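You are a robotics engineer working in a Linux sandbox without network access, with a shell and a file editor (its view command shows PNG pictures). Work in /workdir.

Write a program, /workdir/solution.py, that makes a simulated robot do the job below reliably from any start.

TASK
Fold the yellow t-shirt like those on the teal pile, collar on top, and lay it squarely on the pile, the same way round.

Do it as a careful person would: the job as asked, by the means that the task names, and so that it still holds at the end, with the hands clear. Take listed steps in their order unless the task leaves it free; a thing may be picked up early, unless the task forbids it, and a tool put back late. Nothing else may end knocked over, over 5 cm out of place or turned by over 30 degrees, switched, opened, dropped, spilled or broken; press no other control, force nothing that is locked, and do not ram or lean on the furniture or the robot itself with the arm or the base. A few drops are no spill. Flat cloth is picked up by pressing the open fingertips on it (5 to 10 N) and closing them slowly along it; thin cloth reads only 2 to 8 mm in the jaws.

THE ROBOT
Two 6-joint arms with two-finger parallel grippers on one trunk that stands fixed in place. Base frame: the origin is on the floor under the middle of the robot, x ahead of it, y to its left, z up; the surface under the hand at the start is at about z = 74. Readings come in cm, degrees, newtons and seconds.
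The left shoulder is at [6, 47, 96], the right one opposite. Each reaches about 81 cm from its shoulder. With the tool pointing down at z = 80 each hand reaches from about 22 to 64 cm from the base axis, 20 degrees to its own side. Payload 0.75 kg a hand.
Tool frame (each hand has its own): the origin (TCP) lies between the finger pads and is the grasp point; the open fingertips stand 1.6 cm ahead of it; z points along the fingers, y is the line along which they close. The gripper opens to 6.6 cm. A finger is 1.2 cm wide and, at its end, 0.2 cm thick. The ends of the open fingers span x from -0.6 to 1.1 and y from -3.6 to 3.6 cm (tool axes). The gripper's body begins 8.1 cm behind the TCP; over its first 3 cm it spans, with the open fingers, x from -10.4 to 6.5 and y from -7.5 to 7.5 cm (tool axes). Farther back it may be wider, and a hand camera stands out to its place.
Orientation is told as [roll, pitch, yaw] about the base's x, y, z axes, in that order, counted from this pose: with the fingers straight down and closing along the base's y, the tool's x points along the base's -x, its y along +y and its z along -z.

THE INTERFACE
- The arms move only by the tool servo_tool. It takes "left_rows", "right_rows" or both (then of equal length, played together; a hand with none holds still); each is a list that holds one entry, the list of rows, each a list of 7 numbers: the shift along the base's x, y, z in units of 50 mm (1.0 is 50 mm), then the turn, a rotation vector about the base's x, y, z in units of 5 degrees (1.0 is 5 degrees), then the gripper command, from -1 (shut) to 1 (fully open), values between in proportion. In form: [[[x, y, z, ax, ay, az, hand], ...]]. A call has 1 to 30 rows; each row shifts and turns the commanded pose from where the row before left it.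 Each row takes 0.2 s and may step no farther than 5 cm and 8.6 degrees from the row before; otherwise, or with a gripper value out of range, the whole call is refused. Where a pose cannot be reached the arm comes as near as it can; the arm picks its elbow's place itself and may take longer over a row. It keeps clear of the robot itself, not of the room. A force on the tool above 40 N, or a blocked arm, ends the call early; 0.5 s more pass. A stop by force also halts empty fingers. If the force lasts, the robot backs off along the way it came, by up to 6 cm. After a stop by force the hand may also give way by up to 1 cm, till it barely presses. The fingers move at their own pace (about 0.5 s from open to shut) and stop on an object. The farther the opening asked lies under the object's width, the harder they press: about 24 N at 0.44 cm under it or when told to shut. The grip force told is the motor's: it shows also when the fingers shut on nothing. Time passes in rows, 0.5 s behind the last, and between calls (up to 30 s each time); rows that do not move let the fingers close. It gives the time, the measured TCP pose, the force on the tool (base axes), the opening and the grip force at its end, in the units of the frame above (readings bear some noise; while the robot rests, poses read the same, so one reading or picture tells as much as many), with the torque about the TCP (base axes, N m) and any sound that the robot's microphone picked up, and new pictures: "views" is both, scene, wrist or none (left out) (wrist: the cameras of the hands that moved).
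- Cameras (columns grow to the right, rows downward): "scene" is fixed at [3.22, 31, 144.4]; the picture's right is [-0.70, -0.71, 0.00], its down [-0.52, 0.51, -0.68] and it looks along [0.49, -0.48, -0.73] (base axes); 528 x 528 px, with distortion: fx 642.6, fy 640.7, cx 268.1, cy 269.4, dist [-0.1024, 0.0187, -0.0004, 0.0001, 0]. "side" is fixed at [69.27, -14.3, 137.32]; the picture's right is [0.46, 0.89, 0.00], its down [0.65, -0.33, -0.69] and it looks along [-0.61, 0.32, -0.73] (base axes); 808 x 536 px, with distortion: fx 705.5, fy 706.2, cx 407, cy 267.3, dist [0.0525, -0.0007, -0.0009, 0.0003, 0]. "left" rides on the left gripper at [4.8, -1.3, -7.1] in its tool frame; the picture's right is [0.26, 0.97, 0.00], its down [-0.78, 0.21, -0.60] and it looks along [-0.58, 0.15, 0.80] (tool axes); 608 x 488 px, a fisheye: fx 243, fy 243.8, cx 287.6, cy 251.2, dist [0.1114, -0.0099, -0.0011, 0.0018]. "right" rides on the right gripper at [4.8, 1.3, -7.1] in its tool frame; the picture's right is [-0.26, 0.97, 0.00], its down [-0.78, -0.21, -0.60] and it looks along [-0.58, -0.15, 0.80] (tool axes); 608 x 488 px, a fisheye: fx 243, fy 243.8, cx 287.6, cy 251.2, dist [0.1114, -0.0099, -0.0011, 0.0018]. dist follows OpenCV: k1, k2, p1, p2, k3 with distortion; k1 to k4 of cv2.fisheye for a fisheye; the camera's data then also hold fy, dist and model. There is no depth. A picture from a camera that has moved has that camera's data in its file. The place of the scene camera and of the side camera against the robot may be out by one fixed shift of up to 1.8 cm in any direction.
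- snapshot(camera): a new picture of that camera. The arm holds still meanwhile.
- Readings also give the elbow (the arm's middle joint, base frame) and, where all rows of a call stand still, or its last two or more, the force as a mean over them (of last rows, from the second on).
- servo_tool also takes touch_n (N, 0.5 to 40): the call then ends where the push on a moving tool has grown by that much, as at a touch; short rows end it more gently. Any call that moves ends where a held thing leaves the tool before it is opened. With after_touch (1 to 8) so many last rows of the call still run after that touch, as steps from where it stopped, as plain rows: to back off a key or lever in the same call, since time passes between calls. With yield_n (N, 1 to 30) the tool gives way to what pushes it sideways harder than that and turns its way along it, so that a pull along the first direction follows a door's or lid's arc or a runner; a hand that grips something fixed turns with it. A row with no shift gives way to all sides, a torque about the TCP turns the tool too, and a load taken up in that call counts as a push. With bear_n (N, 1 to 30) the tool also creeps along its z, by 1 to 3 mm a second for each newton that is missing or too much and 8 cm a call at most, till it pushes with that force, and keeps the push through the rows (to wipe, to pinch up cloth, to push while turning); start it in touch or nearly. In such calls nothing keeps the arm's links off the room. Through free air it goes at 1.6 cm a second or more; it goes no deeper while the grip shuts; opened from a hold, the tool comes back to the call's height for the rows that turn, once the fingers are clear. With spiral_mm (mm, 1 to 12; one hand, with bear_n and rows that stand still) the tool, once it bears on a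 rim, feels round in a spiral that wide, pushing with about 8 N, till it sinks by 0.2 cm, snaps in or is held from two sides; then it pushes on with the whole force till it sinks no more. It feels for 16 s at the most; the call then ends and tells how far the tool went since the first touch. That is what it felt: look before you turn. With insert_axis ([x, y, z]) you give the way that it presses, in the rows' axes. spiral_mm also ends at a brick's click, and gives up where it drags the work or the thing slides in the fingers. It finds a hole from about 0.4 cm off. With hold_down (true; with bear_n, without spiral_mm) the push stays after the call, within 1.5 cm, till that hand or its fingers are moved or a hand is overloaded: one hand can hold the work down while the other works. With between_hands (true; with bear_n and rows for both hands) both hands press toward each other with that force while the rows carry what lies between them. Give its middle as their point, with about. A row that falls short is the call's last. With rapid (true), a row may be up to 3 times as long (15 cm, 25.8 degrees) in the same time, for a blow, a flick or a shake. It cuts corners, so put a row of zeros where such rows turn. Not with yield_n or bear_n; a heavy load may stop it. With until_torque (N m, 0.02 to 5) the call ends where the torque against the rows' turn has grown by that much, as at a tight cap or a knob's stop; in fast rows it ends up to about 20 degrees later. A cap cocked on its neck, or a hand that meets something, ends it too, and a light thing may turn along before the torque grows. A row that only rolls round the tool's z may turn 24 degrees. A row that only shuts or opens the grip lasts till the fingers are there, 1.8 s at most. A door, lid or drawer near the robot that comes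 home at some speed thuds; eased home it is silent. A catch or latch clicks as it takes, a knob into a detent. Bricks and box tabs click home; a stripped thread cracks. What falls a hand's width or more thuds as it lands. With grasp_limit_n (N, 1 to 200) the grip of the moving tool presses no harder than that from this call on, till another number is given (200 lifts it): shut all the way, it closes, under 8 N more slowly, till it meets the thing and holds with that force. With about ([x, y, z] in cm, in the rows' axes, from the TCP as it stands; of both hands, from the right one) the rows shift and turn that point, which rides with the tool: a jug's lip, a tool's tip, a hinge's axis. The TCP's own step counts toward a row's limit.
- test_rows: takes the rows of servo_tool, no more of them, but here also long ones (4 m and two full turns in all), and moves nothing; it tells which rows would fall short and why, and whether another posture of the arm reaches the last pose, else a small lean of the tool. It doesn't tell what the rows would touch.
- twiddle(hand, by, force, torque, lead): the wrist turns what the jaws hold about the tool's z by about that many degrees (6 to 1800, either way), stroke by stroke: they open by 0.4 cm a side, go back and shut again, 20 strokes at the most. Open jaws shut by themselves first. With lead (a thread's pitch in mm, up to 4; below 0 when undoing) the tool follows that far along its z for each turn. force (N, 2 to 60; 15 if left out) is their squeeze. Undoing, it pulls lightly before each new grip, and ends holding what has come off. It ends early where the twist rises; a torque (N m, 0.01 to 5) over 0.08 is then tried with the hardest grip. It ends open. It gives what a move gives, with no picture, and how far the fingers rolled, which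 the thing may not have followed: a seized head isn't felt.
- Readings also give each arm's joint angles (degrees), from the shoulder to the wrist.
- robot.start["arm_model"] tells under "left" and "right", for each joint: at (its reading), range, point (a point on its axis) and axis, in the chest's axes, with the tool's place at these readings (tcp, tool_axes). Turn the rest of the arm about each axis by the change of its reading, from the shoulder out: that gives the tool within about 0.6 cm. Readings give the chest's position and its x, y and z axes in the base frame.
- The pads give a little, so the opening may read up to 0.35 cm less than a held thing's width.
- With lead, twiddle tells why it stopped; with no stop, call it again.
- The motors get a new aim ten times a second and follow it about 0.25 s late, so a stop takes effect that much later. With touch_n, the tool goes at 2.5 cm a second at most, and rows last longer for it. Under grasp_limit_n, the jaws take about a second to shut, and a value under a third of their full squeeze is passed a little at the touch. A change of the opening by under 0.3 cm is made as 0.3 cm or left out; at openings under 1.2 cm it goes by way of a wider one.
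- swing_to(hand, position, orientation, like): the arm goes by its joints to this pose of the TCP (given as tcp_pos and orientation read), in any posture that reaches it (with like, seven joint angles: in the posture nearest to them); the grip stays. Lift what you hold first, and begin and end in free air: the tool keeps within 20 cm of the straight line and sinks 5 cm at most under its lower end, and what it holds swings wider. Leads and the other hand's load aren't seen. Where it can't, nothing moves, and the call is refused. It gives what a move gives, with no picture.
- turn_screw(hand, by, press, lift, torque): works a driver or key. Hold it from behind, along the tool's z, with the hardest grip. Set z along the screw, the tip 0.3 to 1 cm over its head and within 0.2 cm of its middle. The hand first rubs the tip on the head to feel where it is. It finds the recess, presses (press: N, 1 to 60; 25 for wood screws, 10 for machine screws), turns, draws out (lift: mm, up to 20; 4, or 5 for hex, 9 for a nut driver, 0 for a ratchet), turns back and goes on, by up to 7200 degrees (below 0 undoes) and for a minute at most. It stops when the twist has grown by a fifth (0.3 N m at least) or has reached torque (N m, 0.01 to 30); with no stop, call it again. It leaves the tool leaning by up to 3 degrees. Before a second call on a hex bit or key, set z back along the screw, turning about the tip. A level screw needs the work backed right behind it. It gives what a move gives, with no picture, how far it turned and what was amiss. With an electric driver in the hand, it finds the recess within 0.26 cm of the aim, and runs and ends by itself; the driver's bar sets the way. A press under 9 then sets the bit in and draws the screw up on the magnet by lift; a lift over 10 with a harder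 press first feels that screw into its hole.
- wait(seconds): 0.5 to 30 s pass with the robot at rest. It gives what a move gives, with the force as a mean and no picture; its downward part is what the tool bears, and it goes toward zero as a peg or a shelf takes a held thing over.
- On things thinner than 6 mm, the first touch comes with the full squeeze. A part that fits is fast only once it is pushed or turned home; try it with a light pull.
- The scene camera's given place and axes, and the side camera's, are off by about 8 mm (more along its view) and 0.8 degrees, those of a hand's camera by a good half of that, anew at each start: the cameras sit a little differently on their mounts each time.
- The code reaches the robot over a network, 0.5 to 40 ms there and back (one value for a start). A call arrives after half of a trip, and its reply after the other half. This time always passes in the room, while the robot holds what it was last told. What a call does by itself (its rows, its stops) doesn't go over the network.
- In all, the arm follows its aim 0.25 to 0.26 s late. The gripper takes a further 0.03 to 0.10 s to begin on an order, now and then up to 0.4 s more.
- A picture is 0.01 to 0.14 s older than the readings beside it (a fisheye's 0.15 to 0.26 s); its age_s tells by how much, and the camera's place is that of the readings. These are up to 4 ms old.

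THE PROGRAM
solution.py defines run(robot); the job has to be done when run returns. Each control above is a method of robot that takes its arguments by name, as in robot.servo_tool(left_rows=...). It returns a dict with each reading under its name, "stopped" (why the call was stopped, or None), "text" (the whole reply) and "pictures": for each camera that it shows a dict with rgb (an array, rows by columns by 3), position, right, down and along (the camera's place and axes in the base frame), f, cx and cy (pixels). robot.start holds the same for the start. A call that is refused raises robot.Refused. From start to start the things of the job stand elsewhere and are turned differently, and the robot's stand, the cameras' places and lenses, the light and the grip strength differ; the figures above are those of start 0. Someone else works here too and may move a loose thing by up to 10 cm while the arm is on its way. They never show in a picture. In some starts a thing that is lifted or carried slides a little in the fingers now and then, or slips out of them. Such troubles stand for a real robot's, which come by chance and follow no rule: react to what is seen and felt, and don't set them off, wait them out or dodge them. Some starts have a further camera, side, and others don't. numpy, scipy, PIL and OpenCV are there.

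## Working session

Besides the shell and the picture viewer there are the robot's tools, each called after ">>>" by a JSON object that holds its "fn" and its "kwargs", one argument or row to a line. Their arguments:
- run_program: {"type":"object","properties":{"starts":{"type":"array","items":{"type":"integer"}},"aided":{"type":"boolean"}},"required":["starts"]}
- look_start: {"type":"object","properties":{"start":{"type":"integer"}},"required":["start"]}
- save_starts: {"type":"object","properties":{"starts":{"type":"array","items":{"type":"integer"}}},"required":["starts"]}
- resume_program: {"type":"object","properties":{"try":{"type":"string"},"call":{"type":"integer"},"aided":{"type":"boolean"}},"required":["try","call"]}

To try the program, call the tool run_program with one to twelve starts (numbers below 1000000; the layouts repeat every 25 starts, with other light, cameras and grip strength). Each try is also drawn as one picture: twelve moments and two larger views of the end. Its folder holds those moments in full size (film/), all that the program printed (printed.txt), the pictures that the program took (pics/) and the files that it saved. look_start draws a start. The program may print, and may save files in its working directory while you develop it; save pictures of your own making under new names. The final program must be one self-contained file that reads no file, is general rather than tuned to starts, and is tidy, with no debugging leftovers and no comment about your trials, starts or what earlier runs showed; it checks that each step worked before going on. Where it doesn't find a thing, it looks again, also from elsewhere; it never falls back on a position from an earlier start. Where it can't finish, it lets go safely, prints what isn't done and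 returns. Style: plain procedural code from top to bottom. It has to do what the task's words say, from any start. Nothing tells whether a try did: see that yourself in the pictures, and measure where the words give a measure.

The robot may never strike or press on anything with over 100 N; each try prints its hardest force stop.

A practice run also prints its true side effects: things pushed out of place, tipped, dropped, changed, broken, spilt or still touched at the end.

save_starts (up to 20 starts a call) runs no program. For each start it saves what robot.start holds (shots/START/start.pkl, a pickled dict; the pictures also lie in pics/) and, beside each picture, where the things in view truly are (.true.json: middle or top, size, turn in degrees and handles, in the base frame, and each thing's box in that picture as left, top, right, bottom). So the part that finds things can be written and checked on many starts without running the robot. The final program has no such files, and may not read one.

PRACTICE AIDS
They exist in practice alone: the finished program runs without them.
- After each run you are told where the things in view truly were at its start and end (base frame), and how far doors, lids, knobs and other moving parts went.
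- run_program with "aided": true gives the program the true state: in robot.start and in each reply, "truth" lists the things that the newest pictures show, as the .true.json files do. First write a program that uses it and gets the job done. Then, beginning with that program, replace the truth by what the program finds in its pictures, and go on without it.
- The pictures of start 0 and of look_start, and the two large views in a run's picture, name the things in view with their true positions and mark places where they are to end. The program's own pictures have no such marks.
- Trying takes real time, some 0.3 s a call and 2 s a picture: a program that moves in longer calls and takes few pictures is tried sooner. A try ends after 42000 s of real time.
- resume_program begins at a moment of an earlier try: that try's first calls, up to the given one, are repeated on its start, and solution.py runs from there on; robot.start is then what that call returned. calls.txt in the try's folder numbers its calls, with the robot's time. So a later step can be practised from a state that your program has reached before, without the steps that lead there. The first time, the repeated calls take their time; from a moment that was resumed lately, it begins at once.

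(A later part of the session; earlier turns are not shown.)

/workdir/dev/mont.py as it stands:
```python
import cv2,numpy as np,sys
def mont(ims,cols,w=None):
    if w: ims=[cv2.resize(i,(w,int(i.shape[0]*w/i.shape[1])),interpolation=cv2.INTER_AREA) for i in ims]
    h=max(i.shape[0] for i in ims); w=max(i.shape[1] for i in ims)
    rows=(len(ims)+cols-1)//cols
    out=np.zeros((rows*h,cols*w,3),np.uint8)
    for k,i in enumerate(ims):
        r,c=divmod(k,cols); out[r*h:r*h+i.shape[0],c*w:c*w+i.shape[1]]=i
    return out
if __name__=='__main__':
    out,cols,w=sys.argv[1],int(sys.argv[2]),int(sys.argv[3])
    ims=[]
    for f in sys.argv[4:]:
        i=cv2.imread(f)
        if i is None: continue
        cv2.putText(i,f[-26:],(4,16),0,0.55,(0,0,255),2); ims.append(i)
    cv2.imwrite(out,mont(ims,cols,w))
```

```bash
cd /workdir/runs; for s in 4 20 21 9 1 24 0 8; do echo == $s; grep -E "HELD|TEXT|slid|FIT top" 020_start$s/log.txt | cut -c1-200; done;  python3 ../dev/mont.py /tmp/m.png 4 480 020_start{4,20,21,9,1,24,0,8}/top1.png;  python3 ../dev/mont.py /tmp/m2.png 4 480 020_start{4,20,21,9,1,24,0,8}/top2.png
```

```text
== 4
HELD -1 True [0.27, 0.43] [ 2.  14.4]
FIT top1 [17.5   8.24 -4.99] {-1: array([10.34,  8.53,  8.5 ])} 3.1
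slid left [ 0.75 -0.56]
slid right [0.15 0.46]
   TEXT 48 3 stopped in row 3 (left hand): the arm was blocked (arm near the other arm); the commanded pose is now the measured one left hand out of reach, approached as far as the arm can: row 3 (row
   TEXT 51 7 None left hand out of reach, approached as far as the arm can: row 7 (row 7: the arm would meet the other arm; short by 1.5 cm and 4.0 degrees) / stops so far: 1
   TEXT 52 1 None left hand out of reach, approached as far as the arm can: row 1 (row 1: the arm would meet the other arm; short by 2.5 cm and 6.0 degrees) / stops so far: 1
   TEXT 53 1 None left hand out of reach, approached as far as the arm can: row 1 (row 1: the arm would meet the other arm; short by 2.4 cm and 7.0 degrees) / stops so far: 1
   TEXT 54 1 None left hand out of reach, approached as far as the arm can: row 1 (row 1: the arm would meet the other arm; short by 2.5 cm and 7.0 degrees) / stops so far: 1
   TEXT 55 1 stopped in row 1 (left hand): the arm was blocked (hand on the other arm); the commanded pose is now the measured one left hand out of reach, approached as far as the arm can: row 1 (row 
   TEXT 56 1 None left hand out of reach, approached as far as the arm can: row 1 (row 1: the arm would meet the other arm; short by 0.1 cm and 6.0 degrees) / stops so far: 2
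   TEXT 57 1 None left hand out of reach, approached as far as the arm can: row 1 (row 1: the arm would meet the other arm; short by 0.4 cm and 7.0 degrees) / stops so far: 2
   TEXT 58 1 None left hand out of reach, approached as far as the arm can: row 1 (row 1: the arm would meet the other arm; short by 0.5 cm and 7.0 degrees) / stops so far: 2
   TEXT 59 1 None left hand out of reach, approached as far as the arm can: row 1 (row 1: the arm would meet the other arm; short by 0.9 cm and 8.0 degrees) / stops so far: 2
   TEXT 60 1 None left hand out of reach, approached as far as the arm can: row 1 (row 1: the arm would meet the other arm; short by 1.1 cm and 8.0 degrees) / stops so far: 2
   TEXT 61 1 None left hand out of reach, approached as far as the arm can: row 1 (row 1: the arm would meet the other arm; short by 1.2 cm and 8.0 degrees) / stops so far: 2
   TEXT 62 1 None left hand out of reach, approached as far as the arm can: row 1 (row 1: the arm would meet the other arm; short by 1.3 cm and 8.0 degrees) / stops so far: 2
   TEXT 63 1 None left hand out of reach, approached as far as the arm can: row 1 (row 1: the arm would meet the other arm; short by 1.5 cm and 8.0 degrees) / stops so far: 2
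   TEXT 64 1 None left hand out of reach, approached as far as the arm can: row 1 (row 1: the arm would meet the other arm; short by 1.7 cm and 8.0 degrees) / right hand out of reach, approached as fa
   TEXT 65 1 None left hand out of reach, approached as far as the arm can: row 1 (row 1: the arm would meet the other arm; short by 1.6 cm and 7.0 degrees) / right hand out of reach, approached as fa
   TEXT 66 1 stopped in row 1 (left hand): the arm was blocked (hand on the other arm); the commanded pose is now the measured one left hand out of reach, approached as far as the arm can: row 1 (row 
   TEXT 67 5 None stops so far: 3
   TEXT 70 7 None stops so far: 3
   TEXT 71 9 None the right wrist leant on something, up to 17 N / stops so far: 3
HELD 1 False [0.0, 0.0] [ 1.  14.4]
   TEXT 74 2 None right hand out of reach, approached as far as the arm can: row 2 (row 2: the arm would meet the other arm; short by 2.1 cm and 1.0 degrees) / stops so far: 3
   TEXT 75 1 None left hand out of reach, approached as far as the arm can: row 1 (row 1: the arm would meet the other arm; short by 2.3 cm and 2.0 degrees) / right hand out of reach, approached as fa
   TEXT 76 1 stopped in row 1 (left hand): the arm was blocked (hand on the other arm); the commanded pose is now the measured one left hand out of reach, approached as far as the arm can: row 1 (row 
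   TEXT 77 16 stopped in row 2 (left hand): the arm was blocked (hand on the other arm); the commanded pose is now the measured one stops so far: 5 / stopped in row 2 (left hand): the arm was blocked 
   TEXT 80 2 None left hand out of reach, approached as far as the arm can: row 2 (row 2: the arm would meet the other arm; short by 0.3 cm and 8.0 degrees) / stops so far: 5
   TEXT 81 1 None left hand out of reach, approached as far as the arm can: row 1 (row 1: the arm would meet the other arm; short by 0.1 cm and 6.0 degrees) / stops so far: 5
   TEXT 82 1 None left hand out of reach, approached as far as the arm can: row 1 (row 1: the arm would meet the other arm; short by 0.3 cm and 8.0 degrees) / stops so far: 5
   TEXT 83 1 None left hand out of reach, approached as far as the arm can: row 1 (row 1: the arm would meet the other arm; short by 0.6 cm and 8.0 degrees) / right hand out of reach, approached as fa
   TEXT 84 1 None left hand out of reach, approached as far as the arm can: row 1 (row 1: the arm would meet the other arm; short by 0.9 cm and 7.0 degrees) / stops so far: 5
   TEXT 85 10 None stops so far: 5
   TEXT 88 7 None stops so far: 5
FIT top2 [19.48 -3.77 13.92] {-1: array([11.24, 14.62, 11.6 ]), 1: array([13.12, 10.92, 16.63])} 8.7
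== 20
HELD -1 True [0.26, 0.22] [ 1.2  14.08]
FIT top1 [19.48  3.79 -1.  ] {-1: array([8.66, 8.94, 7.43])} 1.6
   TEXT 43 7 None left hand out of reach, approached as far as the arm can: row 7 (row 7: the arm would meet the other arm; short by 2.5 cm and 7.0 degrees)
   TEXT 44 8 None the right wrist leant on something, up to 14 N
slid left [ 0.4  -0.64]
slid right [-0.14  0.77]
   TEXT 49 3 stopped in row 3 (left hand): the arm was blocked (arm near the other arm); the commanded pose is now the measured one left hand out of reach, approached as far as the arm can: row 3 (row
   TEXT 52 6 None left hand out of reach, approached as far as the arm can: row 6 (row 6: the arm would meet the other arm; short by 2.2 cm and 6.0 degrees) / right hand out of reach, approached as fa
   TEXT 53 1 stopped in row 1 (left hand): the arm was blocked (arm near the other arm); the commanded pose is now the measured one left hand out of reach, approached as far as the arm can: row 1 (row
   TEXT 54 1 None left hand out of reach, approached as far as the arm can: row 1 (row 1: the arm would meet the other arm; short by 0.2 cm and 4.0 degrees) / stops so far: 2
   TEXT 55 1 None left hand out of reach, approached as far as the arm can: row 1 (row 1: the arm would meet the other arm; short by 0.7 cm and 7.0 degrees) / stops so far: 2
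   TEXT 56 1 None left hand out of reach, approached as far as the arm can: row 1 (row 1: the arm would meet the other arm; short by 1.1 cm and 8.0 degrees) / right hand out of reach, approached as fa
   TEXT 57 1 None left hand out of reach, approached as far as the arm can: row 1 (row 1: the arm would meet the other arm; short by 1.1 cm and 6.0 degrees) / right hand out of reach, approached as fa
   TEXT 58 1 stopped in row 1 (left hand): the arm was blocked (arm near the other arm); the commanded pose is now the measured one left hand out of reach, approached as far as the arm can: row 1 (row
   TEXT 59 5 None stops so far: 3
   TEXT 62 7 None the right wrist leant on something, up to 8 N / stops so far: 3
   TEXT 63 10 None the right wrist leant on something, up to 15 N / stops so far: 3
HELD 1 False [0.0, 0.0] [ 1.7  14.08]
   TEXT 66 6 None right hand out of reach, approached as far as the arm can: row 6 (row 6: the arm would meet the other arm; short by 1.9 cm and 0.0 degrees) / stops so far: 3
   TEXT 67 1 stopped in row 2 (left hand): the arm was blocked (hand on the other arm); the commanded pose is now the measured one right hand out of reach, approached as far as the arm can: row 1 (row
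   TEXT 68 4 stopped in row 4 (left hand): the arm was blocked (hand on the other arm); the commanded pose is now the measured one left hand out of reach, approached as far as the arm can: row 4 (row 
   TEXT 71 5 None stops so far: 5
   TEXT 72 9 None stops so far: 5
   TEXT 75 7 None stops so far: 5
FIT top2 [20.02 -1.47  3.24] {-1: array([12.05, 12.61, 12.14]), 1: array([12.2 , 13.67, 12.77])} 5.7
== 21
HELD -1 True [0.23, 0.25] [ 2.2  14.39]
FIT top1 [20.31  6.72 -7.56] {-1: array([9.8 , 8.79, 9.05])} 2.6
slid left [ 0.57 -0.67]
slid right [0.06 0.57]
   TEXT 48 3 None left hand out of reach, approached as far as the arm can: row 3 (row 3: the arm would meet the other arm; short by 0.7 cm and 2.0 degrees)
   TEXT 49 1 stopped in row 1 (left hand): the arm was blocked (arm near the other arm); the commanded pose is now the measured one left hand out of reach, approached as far as the arm can: row 1 (row
   TEXT 52 4 None left hand out of reach, approached as far as the arm can: row 4 (row 4: the arm would meet the other arm; short by 1.4 cm and 4.0 degrees) / right hand out of reach, approached as fa
   TEXT 53 1 stopped in row 1 (left hand): the arm was blocked (arm near the other arm); the commanded pose is now the measured one left hand out of reach, approached as far as the arm can: row 1 (row
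   TEXT 54 1 None left hand out of reach, approached as far as the arm can: row 1 (row 1: the arm would meet the other arm; short by 0.5 cm and 4.0 degrees) / stops so far: 2
   TEXT 55 1 None left hand out of reach, approached as far as the arm can: row 1 (row 1: the arm would meet the other arm; short by 0.7 cm and 6.0 degrees) / stops so far: 2
   TEXT 56 1 None left hand out of reach, approached as far as the arm can: row 1 (row 1: the arm would meet the other arm; short by 1.2 cm and 7.0 degrees) / right hand out of reach, approached as fa
   TEXT 57 1 stopped in row 1 (left hand): the arm was blocked (arm near the other arm); the commanded pose is now the measured one left hand out of reach, approached as far as the arm can: row 1 (row
   TEXT 58 5 None stops so far: 3
   TEXT 61 7 None the right wrist leant on something, up to 5 N / stops so far: 3
   TEXT 62 10 None the right wrist leant on something, up to 10 N / stops so far: 3
HELD 1 False [0.0, 0.0] [ 1.4  14.39]
   TEXT 65 7 stopped in row 8 (left hand): the arm was blocked (hand on the other arm); the commanded pose is now the measured one right hand out of reach, approached as far as the arm can: row 7 (row
   TEXT 66 5 None right hand out of reach, approached as far as the arm can: row 5 (row 5: the arm would meet the other arm; short by 1.0 cm and 0.0 degrees) / stops so far: 4
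   TEXT 67 1 stopped in row 1 (left hand): the arm was blocked (hand on the other arm); the commanded pose is now the measured one left hand out of reach, approached as far as the arm can: row 1 (row 
   TEXT 70 5 None stops so far: 5
   TEXT 71 11 None stops so far: 5
   TEXT 74 7 None stops so far: 5
FIT top2 [19.65 -1.15  8.41] {-1: array([12.54, 14.23, 13.04]), 1: array([12.81, 11.11, 13.21])} 8.4
== 9
HELD -1 True [0.12, 0.46] [ 4.1  14.74]
FIT top1 [20.    4.31 -7.14] {-1: array([10.18,  9.54,  9.24])} 2.0
slid left [ 0.13 -0.27]
slid right [-0.04  0.21]
   TEXT 48 5 None left hand out of reach, approached as far as the arm can: row 5 (row 5: the arm would meet the other arm; short by 1.0 cm and 4.0 degrees)
   TEXT 49 1 stopped in row 1 (left hand): the arm was blocked (arm near the other arm); the commanded pose is now the measured one left hand out of reach, approached as far as the arm can: row 1 (row
   TEXT 52 1 None left hand out of reach, approached as far as the arm can: row 1 (row 1: the arm would meet the other arm; short by 0.8 cm and 5.0 degrees) / right hand out of reach, approached as fa
   TEXT 53 1 stopped in row 1 (left hand): the arm was blocked (arm near the other arm); the commanded pose is now the measured one left hand out of reach, approached as far as the arm can: row 1 (row
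   TEXT 54 1 None left hand out of reach, approached as far as the arm can: row 1 (row 1: the arm would meet the other arm; short by 0.1 cm and 5.0 degrees) / stops so far: 2
   TEXT 55 1 None left hand out of reach, approached as far as the arm can: row 1 (row 1: the arm would meet the other arm; short by 0.3 cm and 6.0 degrees) / stops so far: 2
   TEXT 56 1 None left hand out of reach, approached as far as the arm can: row 1 (row 1: the arm would meet the other arm; short by 0.6 cm and 7.0 degrees) / right hand out of reach, approached as fa
   TEXT 57 1 None left hand out of reach, approached as far as the arm can: row 1 (row 1: the arm would meet the other arm; short by 0.7 cm and 8.0 degrees) / right hand out of reach, approached as fa
   TEXT 58 1 None left hand out of reach, approached as far as the arm can: row 1 (row 1: the arm would meet the other arm; short by 0.9 cm and 8.0 degrees) / right hand out of reach, approached as fa
   TEXT 59 1 None left hand out of reach, approached as far as the arm can: row 1 (row 1: the arm would meet the other arm; short by 1.0 cm and 7.0 degrees) / right hand out of reach, approached as fa
   TEXT 60 1 None left hand out of reach, approached as far as the arm can: row 1 (row 1: the arm would meet the other arm; short by 1.0 cm and 7.0 degrees) / right hand out of reach, approached as fa
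   TEXT 61 1 stopped in row 1 (left hand): the arm was blocked (arm near the other arm); the commanded pose is now the measured one left hand out of reach, approached as far as the arm can: row 1 (row
   TEXT 62 5 None stops so far: 3
   TEXT 65 7 None stops so far: 3
   TEXT 66 11 None the right wrist leant on something, up to 10 N / stops so far: 3
HELD 1 False [0.0, 0.0] [ 2.3  14.74]
   TEXT 69 3 None right hand out of reach, approached as far as the arm can: row 3 (row 3: the arm would meet the other arm; short by 0.9 cm and 0.0 degrees) / stops so far: 3
   TEXT 70 1 None right hand out of reach, approached as far as the arm can: row 1 (row 1: the arm would meet the other arm; short by 2.8 cm and 1.0 degrees) / stops so far: 3
   TEXT 71 1 stopped in row 1 (left hand): the arm was blocked (hand on the other arm); the commanded pose is now the measured one left hand out of reach, approached as far as the arm can: row 1 (row 
   TEXT 72 3 None left hand out of reach, approached as far as the arm can: row 3 (row 3: the arm would meet the other arm; short by 0.9 cm and 4.0 degrees) / right hand out of reach, approached as fa
   TEXT 73 1 stopped in row 1 (left hand): the arm was blocked (hand on the other arm); the commanded pose is now the measured one left hand out of reach, approached as far as the arm can: row 1 (row 
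   TEXT 76 4 None stops so far: 5
   TEXT 77 12 None stops so far: 5
   TEXT 80 7 None stops so far: 5
FIT top2 [19.65 -0.85  8.13] {-1: array([13.4 , 15.73, 12.29]), 1: array([13.74, 10.92, 13.72])} 8.6
== 1
HELD -1 True [0.11, 0.41] [ 3.1 14.9]
FIT top1 [18.54 11.28 -4.68] {-1: array([9.47, 8.04, 8.09])} 1.6
   TEXT 43 8 None left hand out of reach, approached as far as the arm can: row 8 (row 8: the arm would meet the other arm; short by 0.3 cm and 1.0 degrees)
< truncated lines 124-140 >
...ommanded pose is now the measured one right hand out of reach, approached as far as the arm can: row 1 (row
   TEXT 68 3 None left hand out of reach, approached as far as the arm can: row 3 (row 3: the arm would meet the other arm; short by 0.9 cm and 4.0 degrees) / right hand out of reach, approached as fa
   TEXT 69 1 None left hand out of reach, approached as far as the arm can: row 1 (row 1: the arm would meet the other arm; short by 1.6 cm and 4.0 degrees) / right hand out of reach, approached as fa
   TEXT 70 1 stopped in row 1 (left hand): the arm was blocked (hand on the other arm); the commanded pose is now the measured one left hand out of reach, approached as far as the arm can: row 1 (row 
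   TEXT 73 6 None stops so far: 5
   TEXT 74 8 None stops so far: 5
   TEXT 77 7 None stops so far: 5
FIT top2 [20.06 -4.34 10.19] {-1: array([10.27, 11.6 , 14.05]), 1: array([10.38, 12.94, 13.82])} 7.5
== 24
HELD -1 True [0.25, 0.32] [ 1.6  14.03]
FIT top1 [18.45  6.79 -0.83] {-1: array([9.13, 8.62, 8.26])} 2.1
   TEXT 43 8 None left hand out of reach, approached as far as the arm can: row 8 (row 8: the arm would meet the other arm; short by 1.8 cm and 5.0 degrees) / right hand out of reach, approached as fa
   TEXT 44 1 stopped in row 1 (left hand): the arm was blocked (hand on the other arm); the commanded pose is now the measured one left hand out of reach, approached as far as the arm can: row 1 (row 
   TEXT 45 1 None left hand out of reach, approached as far as the arm can: row 1 (row 1: the arm would meet the other arm; short by 0.4 cm and 6.0 degrees) / stops so far: 1
   TEXT 46 1 None left hand out of reach, approached as far as the arm can: row 1 (row 1: the arm would meet the other arm; short by 1.1 cm and 7.0 degrees) / stops so far: 1
   TEXT 47 1 None left hand out of reach, approached as far as the arm can: row 1 (row 1: the arm would meet the other arm; short by 1.3 cm and 6.0 degrees) / stops so far: 1
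   TEXT 48 1 None left hand out of reach, approached as far as the arm can: row 1 (row 1: the arm would meet the other arm; short by 2.0 cm and 7.0 degrees) / stops so far: 1
   TEXT 49 1 None left hand out of reach, approached as far as the arm can: row 1 (row 1: the arm would meet the other arm; short by 2.6 cm and 7.0 degrees) / stops so far: 1
   TEXT 50 1 None left hand out of reach, approached as far as the arm can: row 1 (row 1: the arm would meet the other arm; short by 2.6 cm and 7.0 degrees) / stops so far: 1
   TEXT 51 1 None left hand out of reach, approached as far as the arm can: row 1 (row 1: the arm would meet the other arm; short by 2.9 cm and 7.0 degrees) / stops so far: 1
   TEXT 52 1 None left hand out of reach, approached as far as the arm can: row 1 (row 1: the arm would meet the other arm; short by 3.6 cm and 7.0 degrees) / stops so far: 1
   TEXT 53 1 None left hand out of reach, approached as far as the arm can: row 1 (row 1: the arm would meet the other arm; short by 3.5 cm and 7.0 degrees) / stops so far: 1
   TEXT 54 1 None left hand out of reach, approached as far as the arm can: row 1 (row 1: the arm would meet the other arm; short by 2.8 cm and 5.0 degrees) / stops so far: 1
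   TEXT 55 9 None stops so far: 1
   TEXT 56 3 None stops so far: 1
   TEXT 57 10 None stops so far: 1
slid left [ 0.27 -0.49]
slid right [0.08 0.45]
   TEXT 58 4 None stops so far: 1
   TEXT 59 2 None left hand out of reach, approached as far as the arm can: row 2 (row 2: the arm would meet the other arm; short by 1.8 cm and 6.0 degrees) / right hand out of reach, approached as fa
   TEXT 60 1 stopped in row 1 (left hand): the arm was blocked (arm near the other arm); the commanded pose is now the measured one left hand out of reach, approached as far as the arm can: row 1 (row
   TEXT 63 6 None left hand out of reach, approached as far as the arm can: row 6 (row 6: the arm would meet the other arm; short by 2.4 cm and 7.0 degrees) / stops so far: 2
   TEXT 64 1 stopped in row 1 (left hand): the arm was blocked (arm near the other arm); the commanded pose is now the measured one left hand out of reach, approached as far as the arm can: row 1 (row
   TEXT 65 1 None left hand out of reach, approached as far as the arm can: row 1 (row 1: the arm would meet the other arm; short by 0.4 cm and 8.0 degrees) / right hand out of reach, approached as fa
   TEXT 66 1 None left hand out of reach, approached as far as the arm can: row 1 (row 1: the arm would meet the other arm; short by 0.5 cm and 6.0 degrees) / right hand out of reach, approached as fa
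   TEXT 67 1 None left hand out of reach, approached as far as the arm can: row 1 (row 1: the arm would meet the other arm; short by 0.8 cm and 7.0 degrees) / right hand out of reach, approached as fa
   TEXT 68 1 None left hand out of reach, approached as far as the arm can: row 1 (row 1: the arm would meet the other arm; short by 1.1 cm and 8.0 degrees) / right hand out of reach, approached as fa
   TEXT 69 1 stopped in row 1 (left hand): the arm was blocked (arm near the other arm); the commanded pose is now the measured one left hand out of reach, approached as far as the arm can: row 1 (row
   TEXT 70 5 None stops so far: 4
   TEXT 73 7 None the right wrist leant on something, up to 5 N / stops so far: 4
   TEXT 74 10 stopped in row 6 (left hand): the arm was blocked (hand on the other arm); the commanded pose is now the measured one the right wrist leant on something, up to 25 N / stops so far: 5 / s
HELD 1 False [0.0, 0.0] [ 2.1  14.03]
   TEXT 77 1 None left hand out of reach, approached as far as the arm can: row 1 (row 1: the arm would meet the other arm; short by 0.5 cm and 8.0 degrees) / stops so far: 5
   TEXT 78 1 None left hand out of reach, approached as far as the arm can: row 1 (row 1: the arm would meet the other arm; short by 0.8 cm and 8.0 degrees) / stops so far: 5
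   TEXT 79 1 stopped in row 1 (left hand): the arm was blocked (arm near the other arm); the commanded pose is now the measured one left hand out of reach, approached as far as the arm can: row 1 (row
   TEXT 80 1 None left hand out of reach, approached as far as the arm can: row 1 (row 1: the arm would meet the other arm; short by 0.2 cm and 8.0 degrees) / stops so far: 6
   TEXT 81 1 None left hand out of reach, approached as far as the arm can: row 1 (row 1: the arm would meet the other arm; short by 0.4 cm and 8.0 degrees) / right hand out of reach, approached as fa
   TEXT 82 1 None left hand out of reach, approached as far as the arm can: row 1 (row 1: the arm would meet the other arm; short by 0.6 cm and 7.0 degrees) / stops so far: 6
   TEXT 83 1 stopped in row 1 (left hand): the arm was blocked (arm near the other arm); the commanded pose is now the measured one left hand out of reach, approached as far as the arm can: row 1 (row
   TEXT 86 1 None left hand out of reach, approached as far as the arm can: row 1 (row 1: the arm would meet the other arm; short by 0.3 cm and 8.0 degrees) / stops so far: 7
   TEXT 87 1 None left hand out of reach, approached as far as the arm can: row 1 (row 1: the arm would meet the other arm; short by 0.8 cm and 8.0 degrees) / right hand out of reach, approached as fa
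   TEXT 88 1 None left hand out of reach, approached as far as the arm can: row 1 (row 1: the arm would meet the other arm; short by 0.9 cm and 8.0 degrees) / right hand out of reach, approached as fa
   TEXT 89 1 None left hand out of reach, approached as far as the arm can: row 1 (row 1: the arm would meet the other arm; short by 0.9 cm and 8.0 degrees) / right hand out of reach, approached as fa
   TEXT 90 1 None left hand out of reach, approached as far as the arm can: row 1 (row 1: the arm would meet the other arm; short by 1.0 cm and 8.0 degrees) / right hand out of reach, approached as fa
   TEXT 91 1 None left hand out of reach, approached as far as the arm can: row 1 (row 1: the arm would meet the other arm; short by 1.2 cm and 7.0 degrees) / stops so far: 7
   TEXT 92 11 None stops so far: 7
   TEXT 95 7 None stops so far: 7
FIT top2 [20.42 -0.95  2.91] {-1: array([13.06, 12.99, 12.66]), 1: array([12.48, 12.75, 12.76])} 5.1
== 0
HELD -1 True [0.27, 0.34] [ 2.6  14.33]
FIT top1 [18.88  2.69 -0.44] {-1: array([8.23, 7.03, 8.07])} 2.7
slid left [ 0.4  -0.81]
slid right [-0.08  0.58]
   TEXT 48 3 None left hand out of reach, approached as far as the arm can: row 3 (row 3: the arm would meet the other arm; short by 1.7 cm and 6.0 degrees) / right hand out of reach, approached as fa
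   TEXT 49 1 stopped in row 1 (left hand): the arm was blocked (arm near the other arm); the commanded pose is now the measured one left hand out of reach, approached as far as the arm can: row 1 (row
   TEXT 52 3 None left hand out of reach, approached as far as the arm can: row 3 (row 3: the arm would meet the other arm; short by 0.7 cm and 6.0 degrees) / right hand out of reach, approached as fa
   TEXT 53 1 None left hand out of reach, approached as far as the arm can: row 1 (row 1: the arm would meet the other arm; short by 1.1 cm and 4.0 degrees) / stops so far: 1
   TEXT 54 2 stopped in row 3 (left hand): the arm was blocked (arm near the other arm); the commanded pose is now the measured one left hand out of reach, approached as far as the arm can: row 2 (row
   TEXT 55 3 None left hand out of reach, approached as far as the arm can: row 3 (row 3: the arm would meet the other arm; short by 1.2 cm and 2.0 degrees) / right hand out of reach, approached as fa
   TEXT 56 1 stopped in row 1 (left hand): the arm was blocked (arm near the other arm); the commanded pose is now the measured one left hand out of reach, approached as far as the arm can: row 1 (row
   TEXT 57 5 None stops so far: 3
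   TEXT 60 7 None stops so far: 3
   TEXT 61 9 None the right wrist leant on something, up to 11 N / stops so far: 3
HELD 1 False [0.0, 0.0] [ 3.5  14.33]
   TEXT 64 4 None right hand out of reach, approached as far as the arm can: row 4 (row 4: the arm would meet the other arm; short by 1.2 cm and 0.0 degrees) / stops so far: 3
   TEXT 65 1 None left hand out of reach, approached as far as the arm can: row 1 (row 1: the arm would meet the other arm; short by 2.6 cm and 3.0 degrees) / right hand out of reach, approached as fa
   TEXT 66 1 stopped in row 2 (left hand): the arm was blocked (hand on the other arm); the commanded pose is now the measured one right hand out of reach, approached as far as the arm can: row 1 (row
   TEXT 67 3 None right hand out of reach, approached as far as the arm can: row 3 (row 3: the arm would meet the other arm; short by 0.8 cm and 2.0 degrees) / stops so far: 4
   TEXT 68 1 None right hand out of reach, approached as far as the arm can: row 1 (row 1: the arm would meet the other arm; short by 2.5 cm and 3.0 degrees) / stops so far: 4
   TEXT 69 1 None left hand out of reach, approached as far as the arm can: row 1 (row 1: the arm would meet the other arm; short by 1.7 cm and 3.0 degrees) / right hand out of reach, approached as fa
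   TEXT 70 1 None left hand out of reach, approached as far as the arm can: row 1 (row 1: the arm would meet the other arm; short by 2.4 cm and 5.0 degrees) / right hand out of reach, approached as fa
   TEXT 71 1 stopped in row 1 (left hand): the arm was blocked (hand on the other arm); the commanded pose is now the measured one left hand out of reach, approached as far as the arm can: row 1 (row 
   TEXT 74 6 None stops so far: 5
   TEXT 75 9 None stops so far: 5
   TEXT 78 7 None stops so far: 5
FIT top2 [18.06 -0.74  2.18] {-1: array([12.37, 11.48, 11.76]), 1: array([12.59, 12.76, 13.83])} 7.6
== 8
HELD -1 True [0.17, 0.43] [ 1.   14.29]
FIT top1 [19.02  5.25  4.34] {-1: array([9.04, 8.34, 7.91])} 0.9
   TEXT 43 6 None left hand out of reach, approached as far as the arm can: row 6 (row 6: the arm would meet the other arm; short by 0.5 cm and 1.0 degrees)
   TEXT 44 1 stopped in row 1 (left hand): the arm was blocked (arm near the other arm); the commanded pose is now the measured one left hand out of reach, approached as far as the arm can: row 1 (row
   TEXT 45 1 None left hand out of reach, approached as far as the arm can: row 1 (row 1: the arm would meet the other arm; short by 0.3 cm and 4.0 degrees) / stops so far: 1
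   TEXT 46 1 None left hand out of reach, approached as far as the arm can: row 1 (row 1: the arm would meet the other arm; short by 0.7 cm and 4.0 degrees) / stops so far: 1
   TEXT 47 1 None left hand out of reach, approached as far as the arm can: row 1 (row 1: the arm would meet the other arm; short by 1.5 cm and 5.0 degrees) / right hand out of reach, approached as fa
   TEXT 48 1 stopped in row 1 (left hand): the arm was blocked (arm near the other arm); the commanded pose is now the measured one left hand out of reach, approached as far as the arm can: row 1 (row
   TEXT 49 3 None stops so far: 2
   TEXT 50 16 stopped in row 12 (left hand): the arm was blocked (hand on the other arm); the commanded pose is now the measured one the right wrist leant on something, up to 19 N / stops so far: 3 / 
slid left [11.3  10.57]
slid right [-5.83  1.56]
   TEXT 51 4 None the right wrist leant on something, up to 9 N / stops so far: 3
   TEXT 52 1 None right hand out of reach, approached as far as the arm can: row 1 (row 1: the arm would meet the other arm; short by 2.8 cm and 7.0 degrees) / the right wrist leant on something, up t
   TEXT 53 1 None right hand out of reach, approached as far as the arm can: row 1 (row 1: the arm would meet the other arm; short by 2.0 cm and 5.0 degrees) / stops so far: 3
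   TEXT 54 1 None right hand out of reach, approached as far as the arm can: row 1 (row 1: the arm would meet the other arm; short by 1.9 cm and 4.0 degrees) / stops so far: 3
   TEXT 55 1 None right hand out of reach, approached as far as the arm can: row 1 (row 1: the arm would meet the other arm; short by 2.3 cm and 5.0 degrees) / stops so far: 3
   TEXT 56 13 stopped in row 9 (right hand): the arm was blocked (hand on the other arm); the commanded pose is now the measured one stops so far: 4 / stopped in row 9 (right hand): the arm was blocke
   TEXT 59 16 None stops so far: 4
   TEXT 60 2 None stops so far: 4
   TEXT 61 5 None stops so far: 4
   TEXT 64 7 None stops so far: 4
   TEXT 65 3 None stops so far: 4
HELD 1 False [0.0, 0.29] [ 4.   14.29]
   TEXT 68 19 None stops so far: 4
   TEXT 69 4 None stops so far: 4
   TEXT 72 7 None stops so far: 4
   TEXT 73 2 None right hand out of reach, approached as far as the arm can: row 2 (row 2: the arm would meet the other arm; short by 0.4 cm and 0.0 degrees) / stops so far: 4
   TEXT 74 9 stopped in row 5 (right hand): the arm was blocked (hand on the other arm); the commanded pose is now the measured one stops so far: 5 / stopped in row 5 (right hand): the arm was blocked
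   TEXT 77 9 None stops so far: 5
FIT top2 [20.15  9.27 -4.46] {-1: array([11.87,  9.34,  5.41]), 1: array([12.08,  7.07,  9.58])} 4.4
```

```bash
cd /workdir && ls && wc -l src/*.py dev/*.py
```

```text
dev
pics
runs
shots
solution.py
src
start0
  201 src/a_arm.py
  225 src/b_see.py
   84 dev/common.py
   64 dev/e1.py
  127 dev/e10.py
   19 dev/e2.py
   66 dev/e3.py
   70 dev/e4.py
   52 dev/e5.py
   47 dev/e6.py
   68 dev/e7.py
   66 dev/e8.py
  118 dev/e9.py
   45 dev/geo.py
   57 dev/hooks.py
   26 dev/kin.py
   51 dev/lib0.py
   17 dev/mont.py
   30 dev/t1.py
   47 dev/t2.py
   23 dev/t3.py
   27 dev/t4.py
   10 dev/t5.py
   13 dev/t6.py
   30 dev/vis0.py
 1583 total
```

```bash
cd /workdir && cat src/a_arm.py
```

```text
"""Fold the yellow t-shirt like those on the teal pile and lay it on the pile.

Lengths are in cm and angles in degrees. A hand's place is seven numbers: the fingertips' x, y, z,
the heading, the lean of the fingers towards it, their tilt along the closing line, and the opening.
"""
import re

import cv2
import numpy as np
from scipy.optimize import least_squares
from scipy.spatial.transform import Rotation

HANDS = ('left', 'right')
SIDE = {'left': 1, 'right': -1}
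TABLE = 74.0
FULL_OPENING = 6.6
TIP = 1.6                      # fingertips ahead of the TCP
WRIST = 21.6                   # wrist centre behind the fingertips
WRIST_REACH = 58.0             # of the wrist centre from the shoulder
ARM_LENGTH = 60.6
LOWEST_UPPER_ARM = 12.5
MOST_LEAN = 47
DOWN = np.diag([-1.0, 1.0, -1.0])
JOINTS = [0, 1, 3, 4, 5, 6]    # the readings that belong to a joint
DROOP = np.array([0.0, 0.45, 0.35, 0.0, 0.0, 0.0])       # a joint settles this far past its command
FRICTION = np.array([0.12, 1.0, 0.55, 0.2, 0.3, 0.0])    # and trails it by this much
# Spread of an arm's flaws: camera turn (3) and shift (3), joint offsets (6), sag of three joints.
FLAW_SPREAD = np.array([0.5] * 3 + [0.4] * 3 + [1.5] * 3 + [3.0] * 3 + [1.0] * 3)


# ---------------------------------------------------------------- the arms

def turn(vector):
    return Rotation.from_rotvec(vector, degrees=True).as_matrix()


def turn_between(old, new):
    return Rotation.from_matrix(new @ old.T).as_rotvec(degrees=True)


def direction(angle):
    return np.array([np.cos(np.radians(angle)), np.sin(np.radians(angle))])


def bearing(vector):
    return np.degrees(np.arctan2(vector[1], vector[0]))


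def read_pose(reading, hand):
    axes = Rotation.from_euler('xyz', reading[hand + '_orientation'], degrees=True).as_matrix() @ DOWN
    return np.array(reading[hand + '_tcp_pos']), axes


def read_joints(reading, hand):
    return np.array(reading[hand + '_joint angles'])[JOINTS]


def make_arm(start, hand):
    model = start['arm_model'][hand]
    chest = np.array(start['chest position'])
    axes = np.array(model['axis'])[JOINTS]
    tcp, tool = read_pose(start, hand)
    return {'at': np.array(model['at'])[JOINTS], 'range': np.array(model['range'])[JOINTS],
            'points': np.array(model['point'])[JOINTS] + chest,
            'axes': axes / np.linalg.norm(axes, axis=1)[:, None], 'tcp': tcp, 'tool': tool,
            'flaws': np.zeros(len(FLAW_SPREAD)), 'trail': np.zeros(6),
            'place': np.r_[tcp + TIP * tool[:, 2], 0, 0, 0, FULL_OPENING]}


def chain(arm, joints):
    """The TCP, the tool's axes, and for each joint its axis and the TCP's motion per radian."""
    rotation, shift, axes, points = np.eye(3), np.zeros(3), [], []
    for axis, point, step in zip(arm['axes'], arm['points'], turn(arm['axes'] * (joints - arm['at'])[:, None])):
        axes.append(rotation @ axis)
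        points.append(rotation @ point + shift)
        shift = shift + rotation @ (point - step @ point)
        rotation = rotation @ step
    tcp = rotation @ arm['tcp'] + shift
    return tcp, rotation @ arm['tool'], np.array(axes), np.cross(axes, tcp - np.array(points))


def joint_error(flaws, motion):
    """How far the joints truly stand from their readings."""
    error = flaws[6:12].copy()
    error[[1, 2, 4]] -= flaws[12:15] * motion[[1, 2, 4], 2] / [50, 30, 20]
    return error


def tool_axes(place):
    return Rotation.from_euler('ZYX', [place[3], -place[4], place[5]], degrees=True).as_matrix() @ DOWN


def within_reach(arm, tip, tool):
    """Whether the arm gets its fingertips there with the elbow bent and the shoulder short of its stop."""
    wrist = tip - WRIST * tool[:, 2] - arm['points'][1]
    span = np.linalg.norm(wrist)
    if span > WRIST_REACH:
        return False
    upper_arm = np.degrees(np.arcsin(wrist[2] / span) + np.arccos(span / ARM_LENGTH))
    return upper_arm + arm['flaws'][7] + 1.4 * arm['flaws'][12] > LOWEST_UPPER_ARM


def lean_to_reach(rig, hand, place):
    """The place, leaning along its heading as much as the arm needs to get there."""
    arm, place = rig[hand], np.array(place, float)
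    away = np.sign(direction(place[3]) @ (place[:2] - arm['points'][1, :2]))
    while not within_reach(arm, place[:3], tool_axes(place)) and away * place[4] < MOST_LEAN:
        place[4] += 0.5 * away
    return place


def pose_at(arm, place):
    """The TCP and the tool's axes at a place, leaning away from the shoulder if the arm needs it."""
    tool = tool_axes(place)
    step = turn(np.r_[0.5 * direction(bearing(place[:2] - arm['points'][1, :2]) - 90), 0])
    while not within_reach(arm, place[:3], tool) and tool[2, 2] < -0.6:
        tool = step @ tool
    return place[:3] - TIP * tool[:, 2], tool


def joints_for(arm, place, joints):
    """The joint readings, near the given ones, at which the hand truly is at this place."""
    goal, goal_tool = pose_at(arm, place)
    for _ in range(40):
        tcp, tool, axes, motion = chain(arm, joints)
        miss = np.r_[goal - tcp, 20 * np.radians(turn_between(tool, goal_tool))]
        if np.abs(miss).max() < 0.005:
            break
        slope = np.r_[motion.T, 20 * axes.T]
        step = np.degrees(np.linalg.solve(slope.T @ slope + 0.5 * np.eye(6), slope.T @ miss))
        joints = np.clip(joints + step * min(1, 10 / np.abs(step).max()), *(arm['range'] + [3, -3]).T)
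    return joints - joint_error(arm['flaws'], motion)


def fingertips(rig, hand):
    """Where the fingertips truly are."""
    arm, joints = rig[hand], read_joints(rig['now'], hand)
    tcp, tool = chain(arm, joints + joint_error(arm['flaws'], chain(arm, joints)[3]))[:2]
    return tcp + TIP * tool[:, 2]


def grip_command(opening):
    return float(np.clip(2 * opening / FULL_OPENING - 1, -1, 1))


def rows_along(rig, hand, places):
    """Rows that lead the hand from where it is through the places, allowing for droop and friction."""
    arm = rig[hand]
    joints = read_joints(rig['now'], hand)
    tcp, tool = chain(arm, joints - DROOP + FRICTION * arm['trail'])[:2]
    rows = []
    for place in places:
        ahead = joints_for(arm, place, joints)
        arm['trail'] = np.clip(arm['trail'] + (ahead - joints) / 0.3, -1, 1)
        next_tcp, next_tool = chain(arm, ahead - DROOP + FRICTION * arm['trail'])[:2]
        rows.append([*(next_tcp - tcp) / 5, *turn_between(tool, next_tool) / 5, grip_command(place[6])])
        joints, tcp, tool = ahead, next_tcp, next_tool
    return np.array(rows)


def play(rig, rows, **options):
    """Play each hand's rows in one call. Gives the number of rows that ran."""
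    rig['now'] = rig['robot'].servo_tool(**{hand + '_rows': [r.tolist()] for hand, r in rows.items()}, **options)
    short = re.search(r'out of reach[^\n]*?row (\d+)', rig['now']['text'])
    return int(short.group(1)) if short else len(next(iter(rows.values())))


def move(rig, paths, pace=4.0):
    """Lead each hand through its list of places, by at most pace cm a row. Gives False if it was stopped."""
    paths = {hand: np.array([rig[hand]['place'], *path], float) for hand, path in paths.items()}
    legs = np.array([np.diff(path, axis=0) for path in paths.values()])
    sizes = np.maximum(np.linalg.norm(legs[..., :3], axis=2) / pace, np.linalg.norm(legs[..., 3:6], axis=2) / 7.5)
    counts = np.maximum(np.ceil(sizes.max(axis=0)), 1).astype(int)
    places = {hand: np.concatenate([np.linspace(a, b, n + 1)[1:] for a, b, n in zip(path, path[1:], counts)])
              for hand, path in paths.items()}
    done = 0
    while done < counts.sum():
        rows = {hand: rows_along(rig, hand, way[done:done + 30]) for hand, way in places.items()}
        sizes = [np.maximum(np.linalg.norm(r[:, :3], axis=1) / 0.98, np.linalg.norm(r[:, 3:6], axis=1) / 1.7)
                 for r in rows.values()]
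        parts = np.clip(np.ceil(np.max(sizes, axis=0)), 1, 30).astype(int)
        ends = np.cumsum(parts)
        count = ends[ends <= 30][-1]
        rows = {hand: np.repeat(np.c_[r[:, :6] / parts[:, None], r[:, 6]], parts, axis=0)[:count]
                for hand, r in rows.items()}
        done += 1 + np.searchsorted(ends, play(rig, rows))
        for hand, way in places.items():
            rig[hand]['place'] = way[done - 1]
        if rig['now']['stopped']:
            for hand in places:
                rig[hand]['place'][:3] = fingertips(rig, hand)
            return False
    return True


def changed(place, **changes):
    """A copy of a place with some of its numbers set anew."""
    place = np.array(place, float)
    for name, value in changes.items():
        place[('x', 'y', 'z', 'heading', 'lean', 'tilt', 'opening').index(name)] = value
    return place
```

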